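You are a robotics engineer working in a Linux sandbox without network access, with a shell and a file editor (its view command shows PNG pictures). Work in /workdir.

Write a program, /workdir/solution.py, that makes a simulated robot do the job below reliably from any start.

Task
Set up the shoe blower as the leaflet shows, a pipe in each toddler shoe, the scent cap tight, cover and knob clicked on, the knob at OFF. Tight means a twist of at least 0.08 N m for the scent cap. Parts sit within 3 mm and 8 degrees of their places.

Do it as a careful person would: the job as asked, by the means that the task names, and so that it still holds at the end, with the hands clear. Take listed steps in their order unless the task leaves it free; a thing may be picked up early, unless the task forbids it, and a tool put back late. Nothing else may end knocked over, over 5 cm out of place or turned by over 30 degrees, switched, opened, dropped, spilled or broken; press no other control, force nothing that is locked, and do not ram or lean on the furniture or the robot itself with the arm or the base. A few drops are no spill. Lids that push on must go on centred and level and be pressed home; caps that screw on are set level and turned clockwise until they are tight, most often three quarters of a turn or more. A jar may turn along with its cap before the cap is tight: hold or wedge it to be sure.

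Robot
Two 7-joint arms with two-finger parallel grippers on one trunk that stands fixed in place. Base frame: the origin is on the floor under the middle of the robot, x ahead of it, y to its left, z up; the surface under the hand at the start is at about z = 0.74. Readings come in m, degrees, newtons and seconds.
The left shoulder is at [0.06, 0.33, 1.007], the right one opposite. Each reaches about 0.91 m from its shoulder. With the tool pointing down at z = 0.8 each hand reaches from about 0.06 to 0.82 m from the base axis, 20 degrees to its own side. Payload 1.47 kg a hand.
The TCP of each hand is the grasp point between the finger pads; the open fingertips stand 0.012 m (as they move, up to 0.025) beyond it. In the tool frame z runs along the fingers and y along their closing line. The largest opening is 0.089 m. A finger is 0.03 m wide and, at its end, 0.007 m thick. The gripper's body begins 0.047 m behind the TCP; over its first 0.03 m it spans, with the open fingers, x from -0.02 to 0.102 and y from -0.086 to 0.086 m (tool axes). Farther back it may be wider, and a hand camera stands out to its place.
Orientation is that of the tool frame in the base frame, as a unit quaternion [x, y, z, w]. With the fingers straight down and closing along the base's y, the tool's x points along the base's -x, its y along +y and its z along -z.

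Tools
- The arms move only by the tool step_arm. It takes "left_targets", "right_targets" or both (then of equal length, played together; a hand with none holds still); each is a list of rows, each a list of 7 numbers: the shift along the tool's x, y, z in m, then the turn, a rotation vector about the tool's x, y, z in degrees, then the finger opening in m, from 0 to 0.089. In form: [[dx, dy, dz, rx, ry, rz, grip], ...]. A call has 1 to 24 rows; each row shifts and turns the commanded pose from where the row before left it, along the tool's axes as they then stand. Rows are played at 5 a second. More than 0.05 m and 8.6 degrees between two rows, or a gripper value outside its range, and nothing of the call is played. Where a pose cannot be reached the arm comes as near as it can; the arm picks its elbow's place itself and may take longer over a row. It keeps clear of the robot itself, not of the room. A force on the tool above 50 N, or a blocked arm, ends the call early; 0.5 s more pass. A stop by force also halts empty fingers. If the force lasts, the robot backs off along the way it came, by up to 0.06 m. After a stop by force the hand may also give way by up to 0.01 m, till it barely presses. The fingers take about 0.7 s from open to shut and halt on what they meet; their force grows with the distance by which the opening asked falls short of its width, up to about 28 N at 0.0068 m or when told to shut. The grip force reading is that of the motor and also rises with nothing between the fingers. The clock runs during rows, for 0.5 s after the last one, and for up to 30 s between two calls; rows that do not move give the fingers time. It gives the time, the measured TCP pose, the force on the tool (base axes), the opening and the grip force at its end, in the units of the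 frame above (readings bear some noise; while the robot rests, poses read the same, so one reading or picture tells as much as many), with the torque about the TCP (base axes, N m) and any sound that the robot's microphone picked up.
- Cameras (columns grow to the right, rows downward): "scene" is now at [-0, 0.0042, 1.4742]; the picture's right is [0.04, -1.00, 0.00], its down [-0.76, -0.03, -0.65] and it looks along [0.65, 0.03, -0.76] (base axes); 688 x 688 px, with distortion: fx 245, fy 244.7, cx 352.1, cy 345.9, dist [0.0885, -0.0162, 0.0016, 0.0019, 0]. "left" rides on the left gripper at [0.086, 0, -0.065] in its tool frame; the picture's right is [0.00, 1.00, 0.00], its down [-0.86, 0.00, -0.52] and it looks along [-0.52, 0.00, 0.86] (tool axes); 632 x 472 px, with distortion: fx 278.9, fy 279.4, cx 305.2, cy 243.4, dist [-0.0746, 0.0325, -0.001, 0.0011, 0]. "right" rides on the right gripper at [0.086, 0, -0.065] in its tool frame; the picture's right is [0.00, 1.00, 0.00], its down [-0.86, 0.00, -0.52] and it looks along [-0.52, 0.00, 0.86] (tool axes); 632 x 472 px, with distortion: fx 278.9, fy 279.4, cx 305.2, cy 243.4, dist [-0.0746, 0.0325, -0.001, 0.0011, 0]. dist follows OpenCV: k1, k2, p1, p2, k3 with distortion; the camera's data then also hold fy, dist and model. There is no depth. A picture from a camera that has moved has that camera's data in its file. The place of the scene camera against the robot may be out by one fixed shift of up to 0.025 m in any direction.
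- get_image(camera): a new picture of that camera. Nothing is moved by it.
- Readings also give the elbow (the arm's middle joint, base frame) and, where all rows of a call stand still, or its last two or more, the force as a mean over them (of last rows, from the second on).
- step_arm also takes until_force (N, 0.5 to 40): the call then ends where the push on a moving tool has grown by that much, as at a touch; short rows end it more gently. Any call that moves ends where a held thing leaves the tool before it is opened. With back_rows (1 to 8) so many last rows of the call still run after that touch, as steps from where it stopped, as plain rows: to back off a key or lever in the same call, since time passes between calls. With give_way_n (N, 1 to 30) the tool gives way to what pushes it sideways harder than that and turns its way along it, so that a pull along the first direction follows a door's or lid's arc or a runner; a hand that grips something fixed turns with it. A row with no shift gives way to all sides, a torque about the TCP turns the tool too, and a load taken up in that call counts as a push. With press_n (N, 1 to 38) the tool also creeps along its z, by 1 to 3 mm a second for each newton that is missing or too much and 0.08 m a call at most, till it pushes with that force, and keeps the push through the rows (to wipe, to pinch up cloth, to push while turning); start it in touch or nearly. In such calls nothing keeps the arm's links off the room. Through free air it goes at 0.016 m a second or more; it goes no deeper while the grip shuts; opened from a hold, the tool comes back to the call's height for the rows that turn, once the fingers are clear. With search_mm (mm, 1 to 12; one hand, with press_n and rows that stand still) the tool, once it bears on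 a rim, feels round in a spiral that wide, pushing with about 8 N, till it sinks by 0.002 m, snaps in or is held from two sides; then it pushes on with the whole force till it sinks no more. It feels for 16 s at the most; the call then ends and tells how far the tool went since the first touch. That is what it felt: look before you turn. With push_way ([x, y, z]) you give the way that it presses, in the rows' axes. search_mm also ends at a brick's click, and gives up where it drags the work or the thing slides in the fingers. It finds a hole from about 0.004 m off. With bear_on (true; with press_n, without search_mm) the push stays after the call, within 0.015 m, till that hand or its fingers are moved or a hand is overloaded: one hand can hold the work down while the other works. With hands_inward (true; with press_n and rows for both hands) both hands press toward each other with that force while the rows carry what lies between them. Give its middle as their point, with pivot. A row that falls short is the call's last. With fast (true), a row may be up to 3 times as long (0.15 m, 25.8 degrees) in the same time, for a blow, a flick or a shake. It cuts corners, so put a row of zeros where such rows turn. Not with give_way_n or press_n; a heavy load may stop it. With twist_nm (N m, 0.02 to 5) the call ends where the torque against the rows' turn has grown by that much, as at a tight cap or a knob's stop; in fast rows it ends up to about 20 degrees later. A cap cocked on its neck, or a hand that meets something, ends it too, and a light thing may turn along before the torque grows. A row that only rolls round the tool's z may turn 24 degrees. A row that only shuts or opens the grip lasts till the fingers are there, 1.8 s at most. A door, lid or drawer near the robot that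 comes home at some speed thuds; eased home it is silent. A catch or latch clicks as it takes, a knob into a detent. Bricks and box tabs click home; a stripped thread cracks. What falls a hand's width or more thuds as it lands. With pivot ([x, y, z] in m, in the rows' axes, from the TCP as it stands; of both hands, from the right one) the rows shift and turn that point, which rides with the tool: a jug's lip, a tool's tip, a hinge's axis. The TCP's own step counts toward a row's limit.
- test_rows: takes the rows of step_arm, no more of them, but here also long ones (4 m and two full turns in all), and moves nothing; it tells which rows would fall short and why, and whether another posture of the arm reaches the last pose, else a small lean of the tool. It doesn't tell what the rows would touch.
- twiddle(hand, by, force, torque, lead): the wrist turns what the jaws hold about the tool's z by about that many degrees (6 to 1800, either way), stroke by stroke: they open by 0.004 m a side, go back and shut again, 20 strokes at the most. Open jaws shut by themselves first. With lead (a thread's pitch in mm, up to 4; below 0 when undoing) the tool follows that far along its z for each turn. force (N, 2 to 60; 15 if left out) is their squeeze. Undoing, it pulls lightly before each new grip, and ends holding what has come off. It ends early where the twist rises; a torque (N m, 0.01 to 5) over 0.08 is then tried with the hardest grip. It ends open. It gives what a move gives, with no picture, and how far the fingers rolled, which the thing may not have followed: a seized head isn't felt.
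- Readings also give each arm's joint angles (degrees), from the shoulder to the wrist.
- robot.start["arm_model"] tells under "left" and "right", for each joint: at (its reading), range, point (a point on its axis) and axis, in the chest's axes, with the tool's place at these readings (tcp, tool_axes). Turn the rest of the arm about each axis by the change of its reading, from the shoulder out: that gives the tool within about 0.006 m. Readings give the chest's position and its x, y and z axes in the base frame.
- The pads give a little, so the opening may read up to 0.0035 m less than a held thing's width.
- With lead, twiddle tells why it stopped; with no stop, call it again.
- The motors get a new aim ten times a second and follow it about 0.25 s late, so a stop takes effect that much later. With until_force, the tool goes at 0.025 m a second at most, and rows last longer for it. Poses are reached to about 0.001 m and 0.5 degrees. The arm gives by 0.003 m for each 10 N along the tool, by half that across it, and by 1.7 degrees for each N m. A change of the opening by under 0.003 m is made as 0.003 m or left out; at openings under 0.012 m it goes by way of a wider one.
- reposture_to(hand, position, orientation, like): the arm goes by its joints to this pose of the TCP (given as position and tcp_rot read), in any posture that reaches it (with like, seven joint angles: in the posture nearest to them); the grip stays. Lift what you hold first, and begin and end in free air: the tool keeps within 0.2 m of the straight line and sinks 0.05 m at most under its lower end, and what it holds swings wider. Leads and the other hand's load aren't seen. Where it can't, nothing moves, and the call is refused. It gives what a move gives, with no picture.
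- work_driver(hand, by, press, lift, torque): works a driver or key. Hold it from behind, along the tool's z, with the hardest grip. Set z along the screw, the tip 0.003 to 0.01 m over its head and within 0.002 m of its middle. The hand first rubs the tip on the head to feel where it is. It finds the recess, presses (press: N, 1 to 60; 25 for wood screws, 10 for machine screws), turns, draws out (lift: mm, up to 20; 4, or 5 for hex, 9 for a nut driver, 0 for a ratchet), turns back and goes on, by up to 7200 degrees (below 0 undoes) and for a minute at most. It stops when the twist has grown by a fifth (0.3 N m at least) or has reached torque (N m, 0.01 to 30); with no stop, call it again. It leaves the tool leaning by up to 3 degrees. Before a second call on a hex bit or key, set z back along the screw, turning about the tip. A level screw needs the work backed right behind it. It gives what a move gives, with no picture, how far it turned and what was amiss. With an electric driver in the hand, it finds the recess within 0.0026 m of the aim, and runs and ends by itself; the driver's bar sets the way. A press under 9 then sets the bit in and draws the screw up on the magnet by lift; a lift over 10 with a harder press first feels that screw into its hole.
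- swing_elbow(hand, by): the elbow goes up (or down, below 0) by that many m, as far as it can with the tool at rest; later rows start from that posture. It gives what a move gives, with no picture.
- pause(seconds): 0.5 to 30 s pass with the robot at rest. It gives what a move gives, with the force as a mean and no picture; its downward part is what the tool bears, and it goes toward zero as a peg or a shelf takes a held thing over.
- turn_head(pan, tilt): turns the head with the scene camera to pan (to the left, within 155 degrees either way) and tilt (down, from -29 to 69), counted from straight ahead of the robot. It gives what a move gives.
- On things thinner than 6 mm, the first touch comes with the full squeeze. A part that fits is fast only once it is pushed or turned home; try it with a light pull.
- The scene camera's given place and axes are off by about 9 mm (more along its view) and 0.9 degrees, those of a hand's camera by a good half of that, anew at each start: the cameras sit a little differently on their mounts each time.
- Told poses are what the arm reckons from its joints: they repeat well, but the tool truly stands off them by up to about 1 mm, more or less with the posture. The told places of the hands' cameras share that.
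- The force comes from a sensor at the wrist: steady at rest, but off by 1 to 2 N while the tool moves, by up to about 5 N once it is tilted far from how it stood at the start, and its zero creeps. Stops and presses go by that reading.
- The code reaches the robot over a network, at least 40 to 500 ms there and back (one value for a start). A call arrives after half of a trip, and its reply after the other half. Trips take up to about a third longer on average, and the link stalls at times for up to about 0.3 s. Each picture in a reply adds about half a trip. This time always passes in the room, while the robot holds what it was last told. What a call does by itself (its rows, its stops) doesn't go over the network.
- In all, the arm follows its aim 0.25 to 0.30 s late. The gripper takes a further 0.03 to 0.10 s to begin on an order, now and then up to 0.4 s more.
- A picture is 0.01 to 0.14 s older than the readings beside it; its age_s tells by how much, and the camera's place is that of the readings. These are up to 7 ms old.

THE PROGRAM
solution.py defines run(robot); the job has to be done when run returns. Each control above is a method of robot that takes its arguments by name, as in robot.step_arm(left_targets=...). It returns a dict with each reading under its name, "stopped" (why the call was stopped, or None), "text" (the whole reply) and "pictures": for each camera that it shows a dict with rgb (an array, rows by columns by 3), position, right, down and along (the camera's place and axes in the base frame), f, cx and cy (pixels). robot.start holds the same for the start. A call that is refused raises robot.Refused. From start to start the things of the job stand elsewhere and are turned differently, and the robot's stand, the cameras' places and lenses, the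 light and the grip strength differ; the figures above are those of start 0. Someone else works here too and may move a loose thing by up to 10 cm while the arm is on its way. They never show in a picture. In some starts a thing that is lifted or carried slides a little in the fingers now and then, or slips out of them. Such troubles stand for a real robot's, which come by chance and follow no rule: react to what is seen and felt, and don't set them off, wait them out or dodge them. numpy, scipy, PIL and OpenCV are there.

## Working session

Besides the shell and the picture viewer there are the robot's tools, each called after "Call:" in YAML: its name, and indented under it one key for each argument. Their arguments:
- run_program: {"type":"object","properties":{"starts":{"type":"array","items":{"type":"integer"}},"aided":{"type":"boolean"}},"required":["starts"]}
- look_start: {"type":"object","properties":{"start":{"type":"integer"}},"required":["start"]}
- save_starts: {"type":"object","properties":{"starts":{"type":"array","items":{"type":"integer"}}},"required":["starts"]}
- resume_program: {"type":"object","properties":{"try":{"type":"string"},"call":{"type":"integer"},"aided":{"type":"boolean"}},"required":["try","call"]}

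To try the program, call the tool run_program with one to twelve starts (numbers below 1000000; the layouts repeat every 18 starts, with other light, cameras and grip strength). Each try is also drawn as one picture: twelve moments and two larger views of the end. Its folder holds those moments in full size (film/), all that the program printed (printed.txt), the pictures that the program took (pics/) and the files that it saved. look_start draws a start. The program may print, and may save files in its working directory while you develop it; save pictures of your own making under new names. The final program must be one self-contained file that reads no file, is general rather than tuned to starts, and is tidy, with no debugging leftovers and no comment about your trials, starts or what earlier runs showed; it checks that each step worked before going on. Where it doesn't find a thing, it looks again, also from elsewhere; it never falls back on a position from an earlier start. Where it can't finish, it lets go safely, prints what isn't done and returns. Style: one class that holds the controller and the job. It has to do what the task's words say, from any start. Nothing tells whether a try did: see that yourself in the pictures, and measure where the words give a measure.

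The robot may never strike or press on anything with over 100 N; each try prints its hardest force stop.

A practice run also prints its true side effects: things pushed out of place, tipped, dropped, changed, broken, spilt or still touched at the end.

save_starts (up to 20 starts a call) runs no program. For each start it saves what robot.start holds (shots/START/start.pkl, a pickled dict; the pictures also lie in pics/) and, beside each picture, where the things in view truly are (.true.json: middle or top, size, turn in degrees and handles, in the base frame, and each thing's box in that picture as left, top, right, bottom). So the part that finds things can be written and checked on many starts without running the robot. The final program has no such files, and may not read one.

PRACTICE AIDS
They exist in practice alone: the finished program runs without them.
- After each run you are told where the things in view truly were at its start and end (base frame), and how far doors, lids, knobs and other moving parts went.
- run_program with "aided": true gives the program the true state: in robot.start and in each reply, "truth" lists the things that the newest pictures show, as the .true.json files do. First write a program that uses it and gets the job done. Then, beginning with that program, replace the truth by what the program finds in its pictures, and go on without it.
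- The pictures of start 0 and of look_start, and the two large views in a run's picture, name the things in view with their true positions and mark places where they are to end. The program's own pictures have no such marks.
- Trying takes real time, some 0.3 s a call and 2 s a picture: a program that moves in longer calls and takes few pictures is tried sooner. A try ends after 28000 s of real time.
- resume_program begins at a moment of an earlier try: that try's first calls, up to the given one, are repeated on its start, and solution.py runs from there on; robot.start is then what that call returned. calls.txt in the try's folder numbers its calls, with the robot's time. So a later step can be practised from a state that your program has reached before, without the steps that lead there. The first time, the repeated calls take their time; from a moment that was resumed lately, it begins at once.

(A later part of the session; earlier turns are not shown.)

```bash
cd /workdir && sed -n 420,760p dev/p6_job.py
```

```text
                self.lose(thing, "it has moved")
        self.views, aim, idle = [], thing.pose @ grasp.pose, self.force(hand)
        self.settle(hand, aim @ shift(0, 0, -0.035))
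        if self.glide(hand, aim, 4 * MM, until_force=4):
            self.ease(hand, idle)
            if gap(self.tool(hand), aim)[0] > 4 * MM:
                self.withdraw(hand)
                self.lose(thing, "the fingers met something")
        carry.edges = imprint(self.snap(hand), thing.kind.mesh, thing.pose, self.screens(thing))

    def take(self, carry):
        """Shuts the fingers on a part."""
        hand, thing, grasp = carry.hand, carry.thing, carry.grasp
        self.set_grip(hand, 0.0)
        self.stay(hand, 1)
        if abs(self.state[hand + "_gripper_width"] - grasp.width + MM) > 3.5 * MM + 0.1 * grasp.width:
            self.set_grip(hand, grasp.opening)
            self.withdraw(hand)
            self.lose(thing, "the fingers didn't close on it as they should")
        hold = inverse(self.tool(hand)) @ thing.pose
        self.load = Record(hand=hand, thing=thing, grasp=grasp, edges=squeezed(carry.edges, hold[1, :3], thing.kind.give), hold=hold, start=thing.pose)

    def lift(self):
        """Lifts the held part; one that stands in a seat is set straight first."""
        load = self.load
        for seat in self.seats:
            if seat.kind is PIPE is load.thing.kind and gap(seat.pose, load.start)[0] < 0.012:
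                self.glide(load.hand, seat.pose @ spin(2, yaw_of(inverse(seat.pose) @ load.start)) @ inverse(load.hold))
        self.glide(load.hand, shift(0, 0, 0.025) @ self.tool(load.hand), 6 * MM)
        self.glide(load.hand, shift(0, 0, 0.035) @ self.tool(load.hand))

    def take_aim(self, place, end):
        """Sees how the part lies in the fingers, and returns the tool's pose that brings it to an end pose."""
        load = self.load
        view = self.snap(load.hand)
        held = view.tool @ load.hold
        load.thing.pose = best_fit(load.edges, [view], [], [(held, HELD, FINE), (held, SLIPPED, WIDE)], view.tool[:3, :3])[1]
        load.hold = inverse(view.tool) @ load.thing.pose
        change = self.anchor(view, place.pose[:3, 3]) if place.kind or place.depth else np.eye(4)
        return inverse(change) @ end @ inverse(load.hold)

    def easiest_end(self, places):
        """The place, and the part's pose there, that suits the present hold best."""
        load = self.load
        ends = np.array([place.pose for place in places])[:, None] @ load.thing.kind.twins
        effort = efforts(np.concatenate(ends) @ inverse(load.hold), load.grasp.opening, self.scene(), hands=[load.hand])[0]
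        if not np.isfinite(effort.min()):
            raise RuntimeError("it can't be put down as it is held")
        place, twin = np.unravel_index(effort.argmin(), ends.shape[:2])
        return places[place], ends[place, twin]

    def hover(self, place, end):
        """Brings the held part just above a place, and returns the tool's pose that puts it there."""
        load = self.load
        for _ in range(3):
            planned = end @ inverse(load.hold)
            self.travel(load.hand, shift(0, 0, HOVER) @ planned)
            aim = planned
            for height in (HOVER, place.depth + 5 * MM):
                self.settle(load.hand, shift(0, 0, height) @ aim)
                aim = self.take_aim(place, end)
                distance, angle = gap(end @ inverse(load.hold), planned)
                if distance > 4 * MM or angle > 5:
                    break
            else:
                self.settle(load.hand, shift(0, 0, place.depth + 3 * MM) @ aim)
                return aim
            place, end = self.easiest_end([place])
        raise RuntimeError("it keeps sliding in the fingers")

    def slide(self, place, end):
        """Corrects a held part that is nearly at its place without lifting it."""
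        aim, tool = self.take_aim(place, end), self.tool(self.load.hand)
        level = pose_of(np.r_[aim[:2, 3], tool[2, 3]], aim[:3, :3])
        self.glide(self.load.hand, level, 2 * MM, **({"twist_nm": 0.4} if gap(level, tool)[1] > 3 else {}))
        return aim

    def put(self, place, aim):
        """Sets the held part down or into a seat; the fingers stay shut."""
        hand = self.load.hand
        idle = self.force(hand)
        self.glide(hand, shift(0, 0, -5 * MM) @ aim, 2 * MM, until_force=2.5)
        entered = not place.depth or self.enter(hand, aim, (place.depth + place.snug) / 2)
        if entered and place.depth:
            self.push(hand, place, aim[2, 3])
        self.ease(hand, idle)
        self.load.thing.pose = self.tool(hand) @ self.load.hold
        if not entered:
            raise RuntimeError("it doesn't go in")

    def enter(self, hand, aim, rim):
        """Feels a part into its seat with a light push; tells whether it has come below the rim, and where it should be."""
        self.press(hand, 3)
        for spiral in (2, 5):
            if self.tool(hand)[2, 3] > aim[2, 3] + rim:
                self.press(hand, 8, search_mm=spiral)
                self.press(hand, 4)
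        offset = (self.tool(hand) - aim)[:3, 3]
        return -4 * MM < offset[2] < rim + MM and np.linalg.norm(offset[:2]) < 7 * MM

    def push(self, hand, place, level):
        """Pushes down ever harder until the part snaps in, or until the tool has come to a level and sinks no more."""
        most, clicks = 38 if place.snug else 10, place.kind in (KNOB, COVER) and not self.snapped
        for newtons in (7, 12, 18, 24, 29, 33, 38, 38, 38, 38):
            before = self.tool(hand)[2, 3]
            self.press(hand, min(newtons, most), 14 if newtons == 38 else 6)
            height = self.tool(hand)[2, 3]
            arrived = height < level + 0.5 * MM and newtons >= most / 2 and not clicks
            if clicks and self.snapped or height < level - 2.5 * MM or before - height < 0.3 * MM and (newtons >= most or arrived):
                return

    def release(self):
        load, self.load = self.load, None
        if load:
            self.set_grip(load.hand, load.grasp.opening)

    def withdraw(self, hand):
        self.glide(hand, self.tool(hand) @ shift(0, 0, -STAND_OFF), 0.02)

    def let_go(self):
        """Sets a held part down on the table, as well as its hold allows."""
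        if self.load:
            hand, thing = self.load.hand, self.load.thing
            with suppress(RuntimeError):
                self.glide(hand, shift(0, 0, 0.03) @ self.tool(hand), 0.01)
                place, end = self.easiest_end([station for station in self.stations(thing) if not station.depth] or [make_place(self.load.start)])
                self.put(place, self.hover(place, end))
                self.release()
                self.withdraw(hand)
                self.examine(thing, place, [self.snap(hand)])
        if self.load:
            with suppress(RuntimeError):
                spot = self.stations(thing)[0].pose[:3, 3] if self.stations(thing) else self.load.start[:3, 3]
                self.travel(hand, pose_of(spot + 0.12 * UP, self.tool(hand)[:3, :3]))
            with suppress(RuntimeError):
                self.glide(hand, pose_of(np.r_[self.tool(hand)[:2, 3], TABLE], self.tool(hand)[:3, :3]), 4 * MM, until_force=3)
                thing.pose = self.tool(hand) @ self.load.hold
                self.release()
                self.withdraw(hand)

    # ------------------------------------------------------------ finishing a part

    def cap_stroke(self, cap):
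        """The longest clockwise stroke on the cap: a carry whose start is the stroke's, with its angle."""
        effort, strokes = grasp_efforts(CAP, cap.pose, self.scene(cap)), []
        for side, twin, index in np.argwhere(effort < 5):
            ahead = effort[side, (twin - np.arange(9)) % len(CAP.twins), index]
            steps = int(np.argmax(np.r_[ahead >= 5, True])) - 1
            strokes += [Record(cost=ahead[:steps + 1].mean() + CAP.grasps[index].flaw - steps, thing=cap, hand=HANDS[side],
                               grasp=CAP.grasps[index], start=cap.pose @ CAP.twins[twin], angle=15 * steps)] * (steps > 0)
        if not strokes:
            raise RuntimeError("no hand can turn it")
        return min(strokes, key=lambda stroke: stroke.cost)

    def turn(self, hand, seat, angle, **options):
        """Turns the tool clockwise about a seat's axis, and tells why it was stopped, if it was."""
        tool, count = self.tool(hand), int(np.ceil(abs(angle) / 5))
        row = twist(np.r_[0, 0, 0, -UP @ tool[:3, :3] * np.radians(angle) / count])
        return self.step(hand, np.tile(row, (count, 1, 1)), pivot=apply(inverse(tool), seat.pose[None, :3, 3])[0].tolist(), **options)

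    def twist_cap(self, seat, stroke):
        """Takes the cap, turns it under a light push and lets go; returns how far it went and whether it resisted."""
        hand, idle = stroke.hand, self.force(stroke.hand)
        self.take(stroke)
        first = self.tool(hand)
        try:
            self.press(hand, 4)
            stopped = self.turn(hand, seat, stroke.angle, press_n=4, push_way=(-UP @ first[:3, :3]).tolist(), twist_nm=0.3)
            self.ease(hand, idle)
            seat.part.pose = pose_of(np.r_[seat.pose[:2, 3], (self.tool(hand) @ self.load.hold)[2, 3]], seat.part.pose[:3, :3])
        finally:
            self.release()
        return gap(first, self.tool(hand))[1], "torque" in (stopped or "")

    def screw(self, seat):
        """Turns the cap stroke by stroke until it resists at the start of a fresh stroke too."""
        stroke, stops = self.cap_stroke(seat.part), 0
        self.reach_for(stroke)
        for _ in range(int(900 / stroke.angle) + 3):
            turned, tight = self.twist_cap(seat, stroke)
            stops = stops + 1 if tight and turned < 20 else int(tight)
            if stops > 1:
                break
            self.turn(stroke.hand, seat, -turned)
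            self.settle(stroke.hand, seat.part.pose @ stroke.grasp.pose)
        self.withdraw(stroke.hand)
        seat.fast = stops > 1
        self.examine(seat.part, seat, [self.snap(stroke.hand)])

    def push_home(self, seat):
        """Presses a part that stands too high with the shut finger tips."""
        part = seat.part
        top = np.r_[seat.pose[:2, 3], apply(part.pose, part.kind.hull)[:, 2].max() + 2 * MM]
        heading, pitch = np.array(list(product(range(0, 360, 15), (-25, -12, 0, 12, 25)))).T
        tools = hand_at(top, heading, pitch) @ shift(0, 0, -reach_of(0.0))
        effort = efforts(tools, 0.0, self.scene(part)) + (pitch / 15) ** 2
        if not np.isfinite(effort.min()):
            raise RuntimeError("no hand can press it")
        side, index = np.unravel_index(effort.argmin(), effort.shape)
        hand = HANDS[side]
        self.travel(hand, shift(0, 0, HOVER) @ tools[index])
        self.set_grip(hand, 0.0)
        self.settle(hand, shift(0, 0, 8 * MM) @ tools[index])
        idle = self.force(hand)
        self.glide(hand, shift(0, 0, -0.01) @ tools[index], 2 * MM, until_force=2.5)
        self.push(hand, seat, -np.inf)
        if seat.pushes and seat.snug and not self.snapped:
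            self.press(hand, 30)
            self.step(hand, shift(np.tile(-UP @ self.tool(hand)[:3, :3] * 2 * MM, (6, 1))))
        seat.pushes += 1
        self.ease(hand, idle)
        self.glide(hand, shift(0, 0, HOVER) @ self.tool(hand))
        self.set_grip(hand, OPEN / 2)
        self.examine(part, seat, [self.snap(hand)])

    def misfit(self, seat, part):
        """How far a part stands off a seat sideways, upward and in angle."""
        rests = seat.pose @ seat.settling @ seat.kind.twins
        offset, angle = part.pose[:3, 3] - rests[0, :3, 3], gap(rests, part.pose)[1].min()
        lean = min(tilt_of(part.pose), 180 - tilt_of(part.pose))
        return np.linalg.norm(offset[:2]), offset[2], lean if len(rests) > 8 and angle < 90 else angle

    def is_in(self, seat, part):
        sideways, height, angle = self.misfit(seat, part)
        return seat.depth and sideways < 5 * MM and angle < 6 and height < max(seat.depth, 8 * MM)

    def stands_proud(self, seat):
        if seat.kind in (KNOB, CAP, COVER) and not seat.fast and seat.pushes < 3:
            return True
        return self.misfit(seat, seat.part)[1] > (2.5 if seat.fast or seat.pushes or seat.kind is PIPE else 1.5) * MM

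    def takes_push(self, seat):
        """Whether a push may still bring a part home; one that stays cocked has to be put on anew."""
        sideways, height, angle = self.misfit(seat, seat.part)
        return self.stands_proud(seat) and seat.pushes < (3 if sideways < 2 * MM and angle < 3 else 1)

    def is_home(self, seat):
        """Whether a seat's part is in place; the first tries have to leave a margin."""
        sideways, height, angle = self.misfit(seat, seat.part)
        margin = 0.95 if seat.done or seat.tries > 4 else 0.65
        return sideways < margin * (6 if seat.kind is PIPE else 3) * MM and angle < margin * 8 and not self.stands_proud(seat)

    # ------------------------------------------------------------ the order of work

    def carry(self, seat):
        """Carries a part one stage toward a seat, or a thing out of its way, and checks where it has come to."""
        carry = self.plan(seat)
        self.unseat(carry.thing, seat)
        offset, angle = (carry.end - carry.start)[:3, 3], gap(carry.start, carry.end)[1]
        near = carry.place.kind and np.all(np.abs(offset) < (0.012, 0.012, 4 * MM)) and (seat.fast or angle < 14 and not seat.snug)
        try:
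            self.reach_for(carry)
            self.take(carry)
            if near:
                self.put(carry.place, self.slide(carry.place, carry.end))
            else:
                seat.fast, seat.pushes, self.snapped = False, 0, False
                self.lift()
                self.put(carry.place, self.hover(carry.place, carry.end))
        except RuntimeError:
            carry.grasp.flaw += 1.5
            raise
        self.release()
        self.withdraw(carry.hand)
        self.examine(carry.thing, seat if carry.place.kind else carry.place, [self.snap(carry.hand)])

    def advance(self, seat):
        """Does the next thing that a seat needs, and checks what came of it."""
        for kind in PARTS:
            if len(self.all_of(kind)) < kind.count:
                self.search(kind, self.last_seen[kind.name])
                seat.part = self.things[-1] if kind is seat.kind else seat.part
        seated = [part for part in self.spare(seat.kind) if self.is_in(seat, part)]
        seat.part, self.snapped = seated[0] if seated else seat.part, seat.fast
        if seated and seat.kind is CAP:
            self.screw(seat)
        elif seated and self.takes_push(seat):
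            self.push_home(seat)
        elif seat.part and self.is_home(seat):
            self.examine(seat.part, seat, [])
        else:
            self.carry(seat)
        seat.fast |= self.snapped and seat.kind is not CAP
        seat.done = self.is_home(seat)

    def inspect(self, seats):
        """Makes sure that the parts which sit loosely in these seats are still there."""
        views = []
        for seat in seats:
            if seat.done and seat.kind in (RISER, RED_SHOE, BLUE_SHOE, PIPE):
                with suppress(RuntimeError):
                    point = apply(seat.part.pose, seat.kind.hull).mean(0)
                    close = [view for view in views if shows(view, point) and np.linalg.norm(view.pose[:3, 3] - point) < 0.25]
                    self.examine(seat.part, seat, close)
                    views += [view for view in close if not any(view is other for other in views)]
                    seat.done = self.is_home(seat)

    def assemble(self):
        """Works at the first open seat until a last look finds all of them filled."""
        while not all(seat.done for seat in self.seats):
            seat = next(seat for seat in self.seats if not seat.done)
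            seat.tries += 1
            if seat.tries > 14:
                raise RuntimeError(f"the {seat.kind.name} didn't get to its place")
            try:
                self.advance(seat)
            except RuntimeError as trouble:
                print(f"{seat.kind.name}: {trouble}")
                self.let_go()
                self.inspect([other for other in self.seats if seat.kind is PIPE and other.local[1, 3] == seat.local[1, 3]])
            if all(seat.done for seat in self.seats):
                self.inspect([seat for seat in self.seats if seat.kind is not RISER])

    def run(self):
        try:
            self.find_blower()
            self.survey()
            self.assemble()
        except RuntimeError as trouble:
            print(f"Stopped: {trouble}")
        finally:
            self.let_go()
            for hand in list(self.busy):
                with suppress(RuntimeError):
                    self.park(hand)
        missing = [seat.kind.name for seat in self.seats if not seat.done]
        print("Not done: " + ", ".join(missing) if missing else "The shoe blower is set up.")


def run(robot):
    ShoeBlowerJob(robot).run()
```

```bash
cd /workdir && cat dev/p5_plan.py
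```

```text
# ---------------------------------------------------------------- grasps

PITCHES = (-40, -30, -20, -10, 0, 10, 20, 30)
ROUND = spin(2, np.arange(0, 360, 15))
HALF_TURN = spin(2, [0, 180])
STAND_OFF, HOVER = 0.07, 0.04


def pinch(frame, width, flaw, pitch=0.0, slide=0.0, depth=0.0, spare=12):
    """A grasp across the frame's y axis, with finger tips that end so deep beyond its origin."""
    pose = frame @ hand_at((0, 0, 0), 0, pitch) @ shift(-slide * MM, 0, depth * MM - reach_of(width * MM))
    return Record(pose=pose, width=width * MM, opening=min((width + spare) * MM, OPEN), flaw=flaw + (pitch / 40) ** 2)


def upright_pinches(width, low, slide, pitches=PITCHES, frames=(np.eye(4),)):
    """Grasps about a part's z axis whose lowest corner is at a given height; slide moves that corner toward the axis."""
    sines = np.sin(np.radians(pitches))
    return [pinch(frame @ shift(0, 0, (low + (15 - slide * abs(sine)) * abs(sine)) * MM), width, 0, pitch, slide * sine)
            for frame in frames for pitch, sine in zip(pitches, sines)]


def lying_pinches(width):
    """Grasps that come from beside a part's z axis, for a tube that lies in a tight place."""
    return [pinch(shift(0, 0, z * MM), width, -2, pitch, depth=6, spare=8) for z in (0, 12, -12) for pitch in (-90, -80)]


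def shoe_pinches():
    return [pinch(shift(x * MM, 0, 0.026) @ spin(2, heading) @ spin(0, roll), 44, flaw + (roll / 14) ** 2, pitch, depth=10, spare=20)
            for (x, flaw), heading, roll, pitch in product(((-20, 0), (-45, 1.5), (5, 1)), (0, 180), (-38, -27, -14, 0, 14, 27, 38), (-45, -30, -15, 0, 15, 30))]


def pipe_pinches():
    bar = [pinch(shift(x * MM, 0, 0) @ spin(2, heading) @ spin(0, roll), 21, flaw + (heading == 0) + (roll / 45) ** 2, pitch, depth=depth)
           for (x, flaw), heading, (roll, depth), pitch in product(
               ((-28, 0), (-55, 1)), (0, 180), [(roll, 9 - abs(roll) / 15) for roll in range(-90, 91, 15)], (-30, -15, 0, 15))]
    leg = [pinch(shift(-0.085, 0, -0.036) @ spin(2, heading), 21, 1.5, pitch, slide=-3 * np.sign(pitch))
           for heading, pitch in product((90, -90), (-75, -65, -55, 55, 65))]
    return bar + leg


def around_z(stance, step=30, period=360):
    return list(spin(2, np.arange(0, period, step)) @ stance)


def teach(kind, grasps, twins, stances, give=0.0):
    """Gives a kind its grasps, its symmetries, the poses in which it can be set down at the origin, and its give in a grip."""
    kind.grasps, kind.twins, kind.give = grasps, np.array(twins), give
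    kind.stances = [shift(0, 0, -apply(stance, kind.hull)[:, 2].min()) @ stance for stance in stances]


UPRIGHT, LYING, END_FOR_END = np.eye(4), spin(1, 90), spin(0, [0, 180])[:, None]
ACROSS = (spin(2, 90),)
teach(CARTRIDGE, upright_pinches(23.6, 6.5, 14) + upright_pinches(23.6, -16, -3, (-50, -60, -70)) + lying_pinches(23.6),
      np.concatenate(END_FOR_END @ ROUND), [UPRIGHT] + around_z(LYING, 60, 180))
teach(RISER, upright_pinches(30, 0, 10) + upright_pinches(30, -14, 0, (-50, -60, -70)) + lying_pinches(30),
      np.concatenate(END_FOR_END @ ROUND), [UPRIGHT] + around_z(LYING, 60, 180))
teach(FILTER, upright_pinches(13.6, 7, 0, frames=ACROSS) + upright_pinches(79.8, 7, 10) + upright_pinches(79.8, -19, -8, (-55, -65)),
      np.concatenate(END_FOR_END @ HALF_TURN), around_z(UPRIGHT, 30, 180))
teach(KNOB, upright_pinches(31, -6.5, 14, frames=ROUND) + upright_pinches(31, -7, 8, (-55, -65), ROUND[::2]), [np.eye(4)],
      around_z(UPRIGHT) + around_z(LYING))
teach(CAP, upright_pinches(40, -7, 10) + upright_pinches(40, -12, 0, (-55, -65, -115, -125)), ROUND, [UPRIGHT] + around_z(LYING))
teach(COVER, upright_pinches(27.8, -4, 0, frames=ACROSS) + upright_pinches(27.8, -9, 0, (-45, -55), spin(1, [0, 180]) @ ACROSS[0])
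      + upright_pinches(29, -9, 0, (-45, -55), LYING @ spin(2, [90, -90])), HALF_TURN, around_z(UPRIGHT, 30, 180) + around_z(spin(0, 90)))
teach(PIPE, pipe_pinches(), [np.eye(4)], [pose for side in (90, -90) for pose in around_z(spin(0, side) @ shift(0.04, 0, 0.02), 45)])
for shoe in (RED_SHOE, BLUE_SHOE):
    teach(shoe, shoe_pinches(), [np.eye(4)], around_z(UPRIGHT, 45), give=0.13)


# ---------------------------------------------------------------- room to move

BEHIND_FINGERS = np.array([((75, -25, -100), (110, 25, -62)), ((-58, -25, -120), (-33, 25, -83))])
CORNERS = np.array(list(product((0, 1), repeat=3)))
DETOURS = [(0.0, ()), *product((0.0, 0.04, 0.09, 0.16), ((0.5,), (0.15, 0.85), (0.0, 0.5, 1.0), (0.0, 0.25, 0.5, 0.75, 1.0)))]
LEAFLET = apply(shift(0.116, 0, 0.114) @ spin(1, 30), lattice([0], range(-210, 211, 10), range(0, 330, 10)) * MM)
FURNITURE = np.r_[LEAFLET, block((114, -234, 0), (290, 234, 112), spacing=8 * MM).skin, lattice(range(-212, -28, 8), range(-212, 213, 8), [6]) * MM]
WALLS = np.array([(-1, 0, 0, 0.35), (0, -1, 0, 0.595)])
TRUNK = lattice([0], [0], np.arange(0.7, 1.55, 0.02))


def scene_of(things):
    """Points on everything that the hands must keep clear of; the finger tips may brush the mat and the tray."""
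    points = np.concatenate([TRUNK] + [
        apply(thing.pose, np.r_[thing.kind.mesh.skin, FURNITURE] if thing.kind is BLOWER else thing.kind.mesh.skin[::3]) for thing in things])
    walls = np.reshape([WALLS @ inverse(thing.pose) for thing in things if thing.kind is BLOWER], (-1, 4))
    points[points[:, 2] < TABLE + 9 * MM, 2] -= 3 * MM
    return Record(points=points, tree=cKDTree(points), walls=walls)


def wall_clearance(points, scene):
    return np.min(points @ scene.walls[:, :3].T + scene.walls[:, 3], -1, initial=np.inf)


def clearances(tools, opening, scene, floor=TABLE, far=0.03):
    """For each tool pose, how far each box of the gripper stays from the scene and from the floor."""
    boxes = np.r_[hand_blocks(opening), BEHIND_FINGERS] * MM
    corners = apply(tools, (boxes[:, :1] + CORNERS * (boxes[:, 1:] - boxes[:, :1])).reshape(-1, 3))
    points = scene.points[np.all((scene.points > corners.min((0, 1)) - far) & (scene.points < corners.max((0, 1)) + far), 1)]
    floors = np.where(boxes[:, 1, 2] > reach_of(opening) - 0.02, floor - 3 * MM, TABLE + 0.01)
    least = np.minimum(corners[..., 2] - np.repeat(floors, 8), wall_clearance(corners, scene)).reshape(len(tools), -1, 8).min(-1, initial=far)
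    local = apply(inverse(tools).astype(np.float32), points.astype(np.float32))
    which, index = np.nonzero(np.all((local > boxes.min((0, 1)) - far) & (local < boxes.max((0, 1)) + far), -1))
    local = local[which, index]
    for box, (low, high) in enumerate(boxes):
        np.minimum.at(least[:, box], which, np.linalg.norm(np.maximum(np.maximum(low - local, local - high), 0), axis=1))
    return least


def arm_clearance(chain, scene):
    """How far the arm's links stay from the scene and the table."""
    points = np.concatenate([chain[..., 1:-1, :] + share * np.diff(chain[..., 1:, :], axis=-2) for share in (0, 0.33, 0.67)], -2)
    return np.min([scene.tree.query(points, distance_upper_bound=0.15)[0], points[..., 2] - TABLE, wall_clearance(points, scene)], (0, -1)) - 0.05


def strains(hand, tools, scene):
    """The least strain with which an arm reaches each tool pose."""
    joints, strain = postures(hand, tools, 8.0)
    best, strain = joints[np.arange(len(tools)), strain.argmin(1)], strain.min(1)
    usable = np.isfinite(strain)
    strain[usable] += np.where(arm_clearance(forward(hand, best[usable])[1], scene) > 0.012, 0, np.inf)
    return strain


def efforts(tools, opening, scene, floor=TABLE, hands=HANDS):
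    """For each hand, how hard it is to come to each tool pose, work there and leave; infinite where it can't."""
    effort = np.tile(np.where(tools[:, 2, 2] < -0.1, 0.0, np.inf), (len(hands), 1))
    for poses, weight in ((tools, 3.0), (shift(0, 0, 1.5 * HOVER) @ tools, 0.0), (tools @ shift(0, 0, -STAND_OFF), 0.0)):
        for row, hand in zip(effort, hands):
            index = np.flatnonzero(np.isfinite(row))
            row[index] += strains(hand, poses[index], scene) / 3 if len(index) else 0
        index = np.flatnonzero(np.isfinite(effort.min(0)))
        for some in np.array_split(index, len(index) // 40 + 1) if len(index) else ():
            room = clearances(poses[some], opening, scene, floor, 0.01)
            effort[:, some] += np.where(room.min(1) > 1.5 * MM, weight * np.sum((1 - room / 0.01) ** 2, 1), np.inf)
    return effort


def grasp_efforts(kind, pose, scene):
    """The efforts of a part's grasps at one pose, by hand, twin and grasp."""
    tools = pose @ kind.twins[:, None] @ np.array([grasp.pose for grasp in kind.grasps])
    openings = np.array([grasp.opening for grasp in kind.grasps])
    floor = np.clip(apply(pose, kind.hull)[:, 2].min(), TABLE, TABLE + 8 * MM)
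    effort = np.full((2,) + tools.shape[:2], np.inf)
    for opening in np.unique(openings):
        chosen = np.broadcast_to(openings == opening, tools.shape[:2])
        effort[:, chosen] = efforts(tools[chosen], opening, scene, floor)
    return effort


def first_carry(thing, goals, stations, scene):
    """The first carry of the cheapest way to bring a part to one of its goals, setting it down at stations if need be."""
    kind, carry = thing.kind, 3.0 + np.array([grasp.flaw for grasp in thing.kind.grasps])
    here, there = grasp_efforts(kind, thing.pose, scene), [grasp_efforts(kind, goal.pose, scene) for goal in goals]
    places, onward = goals, np.array([goal.flaw for goal in goals])
    if np.min(here.min(1) + np.min(there, 2) + carry) > 7.5:
        places, there = goals + stations, there + [grasp_efforts(kind, station.pose, scene) for station in stations]
        least = np.min(there, 2)
        links = np.min(least[:, None] + least + carry, (2, 3))[len(goals):]
        onward = np.r_[onward, np.full(len(stations), np.inf)]
        for _ in range(2):
            onward[len(goals):] = np.min(links + onward, 1)
    total = here.min(1) + np.min(there, 2) + carry + onward[:, None, None]
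    place, side, grasp = np.unravel_index(total.argmin(), total.shape)
    return Record(cost=total.min(), thing=thing, hand=HANDS[side], grasp=kind.grasps[grasp], place=places[place],
                  start=thing.pose @ kind.twins[here[side, :, grasp].argmin()],
                  end=places[place].pose @ kind.twins[there[place][side, :, grasp].argmin()])


def drawn_to(hand, joints, position):
    """Joint angles near these that bring the tool to a position."""
    weights = np.array([1, 1, 1, 1, 0.4, 0.4, 0.1])
    for _ in range(5):
        places = forward(hand, joints + np.r_[np.zeros((1, 7)), np.diag(weights)])[0][:, :3, 3]
        slopes = (places[1:] - places[0]).T
        step = slopes.T @ np.linalg.solve(slopes @ slopes.T + 1e-6 * np.eye(3), position - places[0])
        joints = np.clip(joints + weights * step, LOWEST + 3, HIGHEST - 3)
    return joints


def joint_path(hand, first, last, height, shares):
    """Postures from the first to the last, by way of some that hold the tool so much above the higher end."""
    a, b = forward(hand, [first, last])[0][:, :3, 3]
    level = max(a[2], b[2], min(max(a[2], b[2]) + height, TABLE + 0.45))
    return [first, *[drawn_to(hand, first + share * (last - first), np.r_[a[:2] + share * (b - a)[:2], level])
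                     for share in shares], last]


def is_free(hand, path, opening, load, scene):
    """Whether the arm, the gripper and its load stay clear along a path; near its ends they may be as close as they are there."""
    pieces = [np.linspace(a, b, int(np.abs(b - a).max() / 3) + 6) for a, b in zip(path, path[1:])]
    for piece in pieces:
        places = forward(hand, piece)[0][:, :3, 3]
        astray = np.linalg.norm(places - np.linspace(places[0], places[-1], len(places)), axis=1)
        if astray.max() > 0.15 or places[:, 2].min() < min(places[0, 2], places[-1, 2]) - 0.035:
            return False
    tools, chain = forward(hand, np.concatenate(pieces))
    rooms = [arm_clearance(chain, scene), clearances(tools, opening, scene).min(1)]
    if len(load):
        points = apply(tools, load)
        rooms.append(np.minimum(scene.tree.query(points, distance_upper_bound=0.03)[0], points[..., 2] - TABLE - 8 * MM).min(1))
    gone = [np.linalg.norm(tools[:, :3, 3] - tools[end, :3, 3], axis=1) for end in (0, -1)]
    return all(np.all(room > np.minimum(0.025, np.minimum(room[0] + 0.2 * gone[0], room[-1] + 0.2 * gone[1]) - 3 * MM)) for room in rooms)
```

```bash
cd /workdir && cat dev/p0_head.py dev/p4_things.py
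```

```text
"""Sets up the shoe blower from its leaflet with two arms and their hand cameras."""
from contextlib import suppress
from itertools import islice, product
from types import SimpleNamespace as Record

import cv2
import numpy as np
from scipy.ndimage import gaussian_filter, maximum_filter
from scipy.spatial import cKDTree
from scipy.spatial.transform import Rotation

MM = 0.001
HANDS = ("left", "right")
UP = np.array([0.0, 0.0, 1.0])
OPEN = 0.089


# ---------------------------------------------------------------- poses (4 x 4 matrices)

def spin(axis, degrees):
    """Turn about x, y or z (axis 0, 1 or 2); an array of angles gives an array of poses."""
    angle = np.radians(degrees)
    i, j = (axis + 1) % 3, (axis + 2) % 3
    pose = np.tile(np.eye(4), np.shape(angle) + (1, 1))
    pose[..., i, i] = pose[..., j, j] = np.cos(angle)
    pose[..., j, i] = np.sin(angle)
    pose[..., i, j] = -np.sin(angle)
    return pose


def shift(*offset):
    offset = np.asarray(offset[0] if len(offset) == 1 else offset, float)
    pose = np.tile(np.eye(4), offset.shape[:-1] + (1, 1))
    pose[..., :3, 3] = offset
    return pose


def pose_of(position, rotation):
    pose = shift(position)
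    pose[..., :3, :3] = rotation
    return pose


def inverse(pose):
    back = np.swapaxes(pose[..., :3, :3], -1, -2)
    return pose_of(-(back @ pose[..., :3, 3:])[..., 0], back)


def apply(pose, points):
    return points @ np.swapaxes(pose[..., :3, :3], -1, -2) + pose[..., None, :3, 3]


def twist(change):
    """The pose of a small change: three shifts and a rotation vector."""
    return pose_of(change[..., :3], Rotation.from_rotvec(change[..., 3:]).as_matrix())


def unit(vectors):
    return vectors / np.maximum(np.linalg.norm(vectors, axis=-1, keepdims=True), 1e-12)


def wrap(degrees):
    return (degrees + 180.0) % 360.0 - 180.0


def gap(a, b):
    """Distance and angle in degrees between two poses."""
    cosine = (np.sum(a[..., :3, :3] * b[..., :3, :3], axis=(-1, -2)) - 1) / 2
    return np.linalg.norm(a[..., :3, 3] - b[..., :3, 3], axis=-1), np.degrees(np.arccos(np.clip(cosine, -1, 1)))


def blend(a, b, share):
    turn = Rotation.from_matrix(a[:3, :3].T @ b[:3, :3]).as_rotvec()
    return pose_of(a[:3, 3] + share * (b[:3, 3] - a[:3, 3]), a[:3, :3] @ Rotation.from_rotvec(share * turn).as_matrix())


def turn_onto(a, b):
    """The least rotation that takes one direction onto another."""
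    axis = np.cross(a, b)
    return Rotation.from_rotvec(unit(axis) * np.arctan2(np.linalg.norm(axis), a @ b)).as_matrix()


def tilt_of(pose):
    return np.degrees(np.arccos(np.clip(pose[..., 2, 2], -1, 1)))


def yaw_of(pose):
    return np.degrees(np.arctan2(pose[..., 1, 0], pose[..., 0, 0]))


def hand_at(position, heading=0.0, pitch=0.0):
    """Tool pose with the fingers down, leaning by pitch toward heading, the camera behind them."""
    return shift(position) @ spin(2, heading) @ spin(1, 180.0 - np.asarray(pitch))


# ---------------------------------------------------------------- the blower and its parts

SPIGOTS, CUPS = (150, 55, -55, -150), (0, -58, -116, -174)
NECK, SHAFT, SLOT = (62, -20), (62, -140), (62, 125)
DECK, SHOE_X = 45, -123
TABLE, MAT = 0.74, 6 * MM
SUPPORTS = (TABLE, TABLE + 8 * MM)


def blower_mesh():
    rounding = [(55.2 + 4.7 * np.cos(a), 205.1 + 4.7 * np.cos(a), 40.3 + 4.7 * np.sin(a)) for a in np.radians([0, 30, 60, 90])]
    body = casing([(59.9, 209.8, 6), *rounding, (0, 0, DECK)], CREAM, (31.4, 0), 6 * MM)
    spigots = [lathe([(10.85, DECK), (10.85, 62.4), (9.5, 64.7), (0, 64.7)], BLACK, (0, y)) for y in SPIGOTS]
    neck = lathe([(16.45, DECK), (16.45, 70.7), (12.45, 70.7), (12.45, DECK)], BLACK, NECK)
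    slot = casing([(10.8, 43.7, DECK), (10.8, 43.7, 72), (7.6, 40.5, 72), (7.6, 40.5, DECK)], BLACK, SLOT)
    side = [(-41.4, 0), (-45.1, 16.8), (-65.3, 26), (-105.9, 26), (-154, 33.6), (-190.9, 27.3), (-204.8, 0)]
    sole = np.array(side + [(x, -y) for x, y in side[-2:0:-1]])
    outlines = [stroke(sole + (0, y), 6.4, 4.1, PINK if y > 0 else SKY) for y in SPIGOTS]
    return joined(body, neck, slot, *spigots, *outlines)


def reach_of(opening):
    """How far the finger tips stand beyond the tool's centre."""
    return np.sqrt(0.055 ** 2 - (opening / 2 - 0.0085) ** 2) - 0.0297


def hand_blocks(opening):
    """The fingers, their links and the gripper's body as boxes in the tool frame."""
    half, end = opening / 2 / MM, reach_of(opening) / MM
    finger = ((15, 0, 7, 0, 42), (10, 7, 13, 12, 42), (15, -2, 20, 36, 56), (17, 0, 32, 49, 75),
              (15, 25, 42 - 0.11 * half, 57 + 0.18 * half, 85), (12, 25, 52 - 0.22 * half, 65 + 0.3 * half, 100))
    boxes = [((-x, side * (half + inner), end - back), (x, side * (half + outer), end - front))
             for side in (1, -1) for x, inner, outer, front, back in finger]
    return np.sort(boxes + [((-37, -52, -160), (37, 52, -47))], axis=1)


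def tips_mesh(opening):
    """The finger tips as the hand's camera sees them against the room."""
    half, end = opening / 2 / MM, reach_of(opening) / MM
    mesh = joined(*[loft([oblong(x, y, end - back, (0, side * (half + out)))
                          for x, y, out, back in ((10.4, 7, 4.9, 36), (14.55, 3.85, 3.7, 1.6), (0, 0, 3.7, 1.6))], BLACK)
                    for side in (1, -1)])
    mesh.sharp[:] = False
    return mesh


def pipe_mesh():
    """A U of tube: its bar runs from the origin along -x, the plug stands below the origin and the nozzle below the far end."""
    plug = [(np.eye(4), radius, z) for radius, z in ((0, -41.5), (10.7, -41.5), (10.7, -25), (13.9, -25), (13.9, -20), (10.5, -20))]
    bends = [(shift(x, 0, -15) @ spin(1, -first - angle) @ shift(15, 0, 0), 10.5, 0)
             for x, first in ((-15, 0), (-70, 90)) for angle in range(0, 91, 15)]
    nozzle = [(shift(-85, 0, 0) @ spin(1, 180), radius, z) for radius, z in ((10.5, 35.5), (10.5, 43), (7.3, 49.5), (5.9, 71), (0, 71))]
    rings = [apply(frame, circle(radius, z, corners=20)) for frame, radius, z in plug + bends + nozzle]
    return loft(rings, [GREY] * (len(rings) - 5) + [ORANGE] * 4)


def shoe_mesh(paint):
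    """A shoe with its toe toward +x."""
    rings = np.array([mirrored(np.column_stack(ring)) for ring in (
        ((-77.5, -72, -53.5, -28, -2, 28, 55, 73, 77.5), (0, 13, 18.5, 21, 24.5, 28, 22, 9, 0), [0] * 9),
        ((-78.5, -73.5, -53.5, -28, -2, 28, 56, 75, 78), (0, 13.5, 20, 20, 23.5, 27.5, 24, 11, 0), (8.5, 8, 8, 10, 10, 10, 9, 10, 10)),
        ((-76, -70.5, -54, -30, -4, 26, 51, 70, 73), (0, 12.5, 19.5, 21, 22.5, 26, 21.5, 10.5, 0), (28, 28, 26, 28, 28, 24, 21, 20, 19)),
        ((-73, -68, -54, -34, -10, 8, 22, 31, 33), (0, 12, 17, 17, 16, 14.5, 11, 6, 0), (48, 47, 44, 44, 46, 43, 39, 38, 38)),
        ((-71, -67, -54, -33.5, -14, -12, -16, -18, -19), (0, 12, 18.5, 19, 13, 14, 10, 5.5, 0), (53, 53, 49, 46, 52, 55, 57.5, 59.5, 60)))])
    body = loft([rings[0] * (1, 0, 1), *rings, rings[-1] * (0.5, 0, 0) + (-20, 0, 25)], [ANY, WHITE, paint, paint, paint, ANY], 4 * MM)
    body.sharp = (body.coats[:, 0] != body.coats[:, 1]) & ((body.points[:, 2] < 0.03) | (body.points[:, 0] > -0.02))
    return joined(body, cord(np.roll(rings[-1], 8, 0)[:17], 2.3, WHITE))


def filter_mesh():
    profile = ((0, 0, -6.8), (34.7, 17.6, -6.8), (39.9, 22.4, -6.8), (39.9, 22.4, 6.8), (34.7, 17.6, 6.8), (0, 0, 6.8))
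    return loft([np.roll(oblong(*ring), 1, 1) for ring in profile], [WHITE, AZURE, AZURE, AZURE, WHITE])


def make_kind(name, mesh, count=1, paint=ANY, anchors=((0, 0, 0),), radius=12, leans=((0, 0), (90, 0)), period=180, least=0.3,
              lookalikes=(np.eye(4),), marks=()):
    """A kind of part and how to find it.

    anchors are points amid the paint that it is sought by, leans are turns about x and y that it may rest at, and
    marks (light points, dark points, their normal, their contrast) tell its lookalike poses apart.
    """
    headings = spin(2, np.arange(0, period, 15))[:, None]
    rests = np.array([np.concatenate(headings @ spin(0, x) @ spin(1, y) @ shift(np.multiply(anchors, -MM))) for x, y in leans])
    corners = mesh.triangles.reshape(-1, 3)
    ways = np.array([way for way in product((-1, -0.4, 0, 0.4, 1), repeat=3) if any(way)])
    return Record(name=name, mesh=mesh, count=count, paint=paint, radius=radius * MM, rests=rests, least=least,
                  lookalikes=np.array(lookalikes), hull=corners[np.unique(np.argmax(corners @ ways.T, 0))], tree=cKDTree(mesh.skin),
                  marks=[(np.multiply(light, MM), np.multiply(dark, MM), normal, contrast) for light, dark, normal, contrast in marks])


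def lattice(xs, ys, zs):
    return np.array(list(product(xs, ys, zs)), float)


BLOWER = make_kind("blower", blower_mesh())
CARTRIDGE = make_kind("cartridge", lathe([(0, -21), (10.75, -21), (11.85, -18), (11.85, 18), (10.75, 21), (0, 21)], GREEN), 1, GREEN,
                      lattice([0], [0], [-8, 0, 8]), least=0.35)
FILTER = make_kind("filter", filter_mesh(), 1, AZURE, lattice([0], range(-32, 33, 16), [14]), leans=((0, 0), (0, 90), (0, -90)), least=0.25)
KNOB = make_kind("knob", lathe([(0, -9.7), (15.8, -9.7), (15.8, 5), (14.85, 9.9), (0, 9.9)], RED), 1, RED, period=360,
                 lookalikes=np.concatenate(spin(0, [0, 180])[:, None] @ spin(2, np.arange(0, 360, 1.5))),
                 marks=[(lattice(range(4, 14), (-0.7, 0, 0.7), [10.5]), lattice(range(4, 12), (-6, 6), [9.9]), UP, 0.2)])
CAP = make_kind("cap", lathe([(0, -15), (20, -15), (20, 15), (0, 15)], GREEN), 1, GREEN, radius=18, least=0.35,
                lookalikes=spin(0, [0, 180]), marks=[(circle(18.7, -15), circle(13, -15), -UP, 0.15)])
COVER = make_kind("cover", block((-13.9, -46.9, -14.5), (13.9, 46.9, 14.5), SLATE), 1, SLATE, lattice([0], range(-32, 33, 16), [0]), 16,
                  leans=[(0, 0)], least=0.4, lookalikes=spin(1, [0, 90, 180, 270]),
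                  marks=[(lattice((-5, 0, 5), np.arange(-31.5, 32, 7), [14.5]), lattice((-5, 0, 5), range(-35, 36, 7), [14.5]), UP, 0.06),
                         (np.zeros((0, 3)), lattice((-5, 0, 5), range(-35, 36, 7), [-14.5]), -UP, 0.6)])
RISER = make_kind("riser", lathe([(11.2, -25), (15, -25), (15, 25), (11.2, 25), (11.2, -25)], [CREAM, CREAM, CREAM, ANY]), 4, CREAM,
                  lattice([0], [0], [-8, 0, 8]), 15, least=0.4)
RED_SHOE, BLUE_SHOE = (make_kind(name, shoe_mesh(paint), 2, paint, lattice((0, 15, 30, 45), [0], [27]), 28,
                                 ((0, 0), (90, 0), (-90, 0)), 360, 0.23) for name, paint in (("red shoe", RED), ("blue shoe", BLUE)))
PIPE = make_kind("pipe", pipe_mesh(), 4, ORANGE, [(-85, 0, -52)], 9, list(product((0, -30, 30, -60, 60, -90, 90), (0, 20, -20))), 360)
TRAY = make_kind("tray", joined(block((-299.3, -199.7, 0), (29.2, 29, 8), ANY, 5 * MM),
                                *[lathe([(15, 8), (15, 45), (11.5, 45), (11.5, 8)], [GREY, GREY, ANY], (0, y)) for y in CUPS]))
PARTS = (RED_SHOE, BLUE_SHOE, RISER, FILTER, CAP, CARTRIDGE, KNOB, PIPE, COVER)


def spot_blower(view):
    """The blower's rough pose, from the pink and blue outlines on its mat, and how well they match."""
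    def sharpened(warmth):
        return (gaussian_filter(warmth, 1.6) - gaussian_filter(warmth, 5)).astype(np.float32)

    cell, half, mesh = 3 * MM, 80, BLOWER.mesh
    grid = np.stack(np.meshgrid(np.arange(0.1, 1.1, cell), np.arange(-0.7, 0.7, cell), [TABLE + MAT], indexing="ij"), -1)[:, :, 0]
    pixels, depth = project(view, grid)
    tone = lookup(view.tone, pixels)
    warmth = sharpened(np.clip(tone[..., 0] - tone[..., 1], -0.4, 0.4) * lookup(view.clear, pixels) * (depth > 0.05))
    energy = cv2.matchTemplate(warmth ** 2, np.ones((2 * half + 1,) * 2, np.float32), cv2.TM_CCORR)
    printed, best = np.isin(mesh.paints, (PINK, SKY)), (-1.0, None)
    for yaw in range(-60, 61, 3):
        frame = spin(2, yaw) @ shift(-SHOE_X * MM, 0, 0)
        row, column = np.rint(apply(frame, mesh.skin[printed])[:, :2] / cell + half).astype(int).T
        pattern = np.zeros((2 * half + 1,) * 2)
        pattern[row, column] = np.where(mesh.paints[printed] == PINK, 1, -1)
        pattern = sharpened(pattern)
        matches = cv2.matchTemplate(warmth, pattern / np.linalg.norm(pattern), cv2.TM_CCORR) / np.sqrt(energy + 0.013)
        _, match, _, (column, row) = cv2.minMaxLoc(matches)
        if match > best[0]:
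            best = (match, shift(*grid[row + half, column + half, :2], TABLE) @ frame)
    return best


def spot_tray(views, things):
    """The tray, from the pipes that still stand in its cups; a list of one or none."""
    screens, tries = screens_of(things), []
    standing = [thing.pose for thing in things if thing.kind is PIPE and tilt_of(thing.pose) < 5]
    for pipe, y in product(standing[:2], CUPS):
        pose = shift(*pipe[:2, 3], TABLE) @ spin(2, yaw_of(pipe)) @ shift(0, -y * MM, 0)
        pose = fit(TRAY.mesh, pose, views, screens, SLID, (6.0, 3.0, 1.5))
        tries.append(Record(kind=TRAY, pose=pose, score=agreement(TRAY.mesh, pose, views, screens)))
    return sorted((tray for tray in tries if tray.score > TRAY.least), key=lambda tray: -tray.score)[:1]


def deck_colour(views, pose):
    """The colour of the blower's top, which serves as white."""
    points, colours = apply(pose, lattice((22, 28, 34, 40), range(-195, 196, 10), [DECK]) * MM), []
    for view in views:
        pixels, depth = project(view, points)
        colours.append(lookup(view.rgb, pixels)[lookup(view.clear, pixels) & (depth > 0.05)])
    return np.percentile(np.concatenate(colours), 65, axis=0)


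def calibrate(views, errors, pose, blurs, screens=()):
    """Finds a camera's errors (of its place and lens), and where the blower stands, from its edges and the finger tips'."""
    doubt = np.r_[[10 * MM] * 3, [0.012] * 3, 0.01, 0.01, 2.5, 2.5, 0.05, 0.05, 0.1 * MM, 2e-4, 2e-4, 0.01]
    first, values = shift(*pose[:2, 3], TABLE) @ spin(2, yaw_of(pose)), np.r_[errors, np.zeros(6)]
    for blur in blurs:
        pose, rows = first @ twist(values[10:]), []
        for view in views:
            correct(view, values[:10])
            bare = Record(**{**vars(view), "hand": view.hand[:0]})
            lines = [(outline(view, BLOWER.mesh, pose, screens), 1)]
            lines += [(outline(bare, tips_mesh(view.opening), view.tool), 0)] * (blur < 5)
            for line, fixed in lines:
                if len(line.weight):
                    motion = np.c_[-motion_across(view, line, view.pose[:3, 3]) @ np.kron(np.eye(2), view.pose[:3, :3]),
                                   (line.pixels - view.centre) * line.across, line.across,
                                   motion_across(view, line, pose[:3, 3]) @ np.kron(np.eye(2), pose[:3, :3]) * fixed]
                    rows.append((motion, line.weight, *colour_steps(view, line, int(2.5 * blur) + 1)))
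        values += step_toward(rows, blur, doubt, values)
    return values[:10], first @ twist(values[10:])
```

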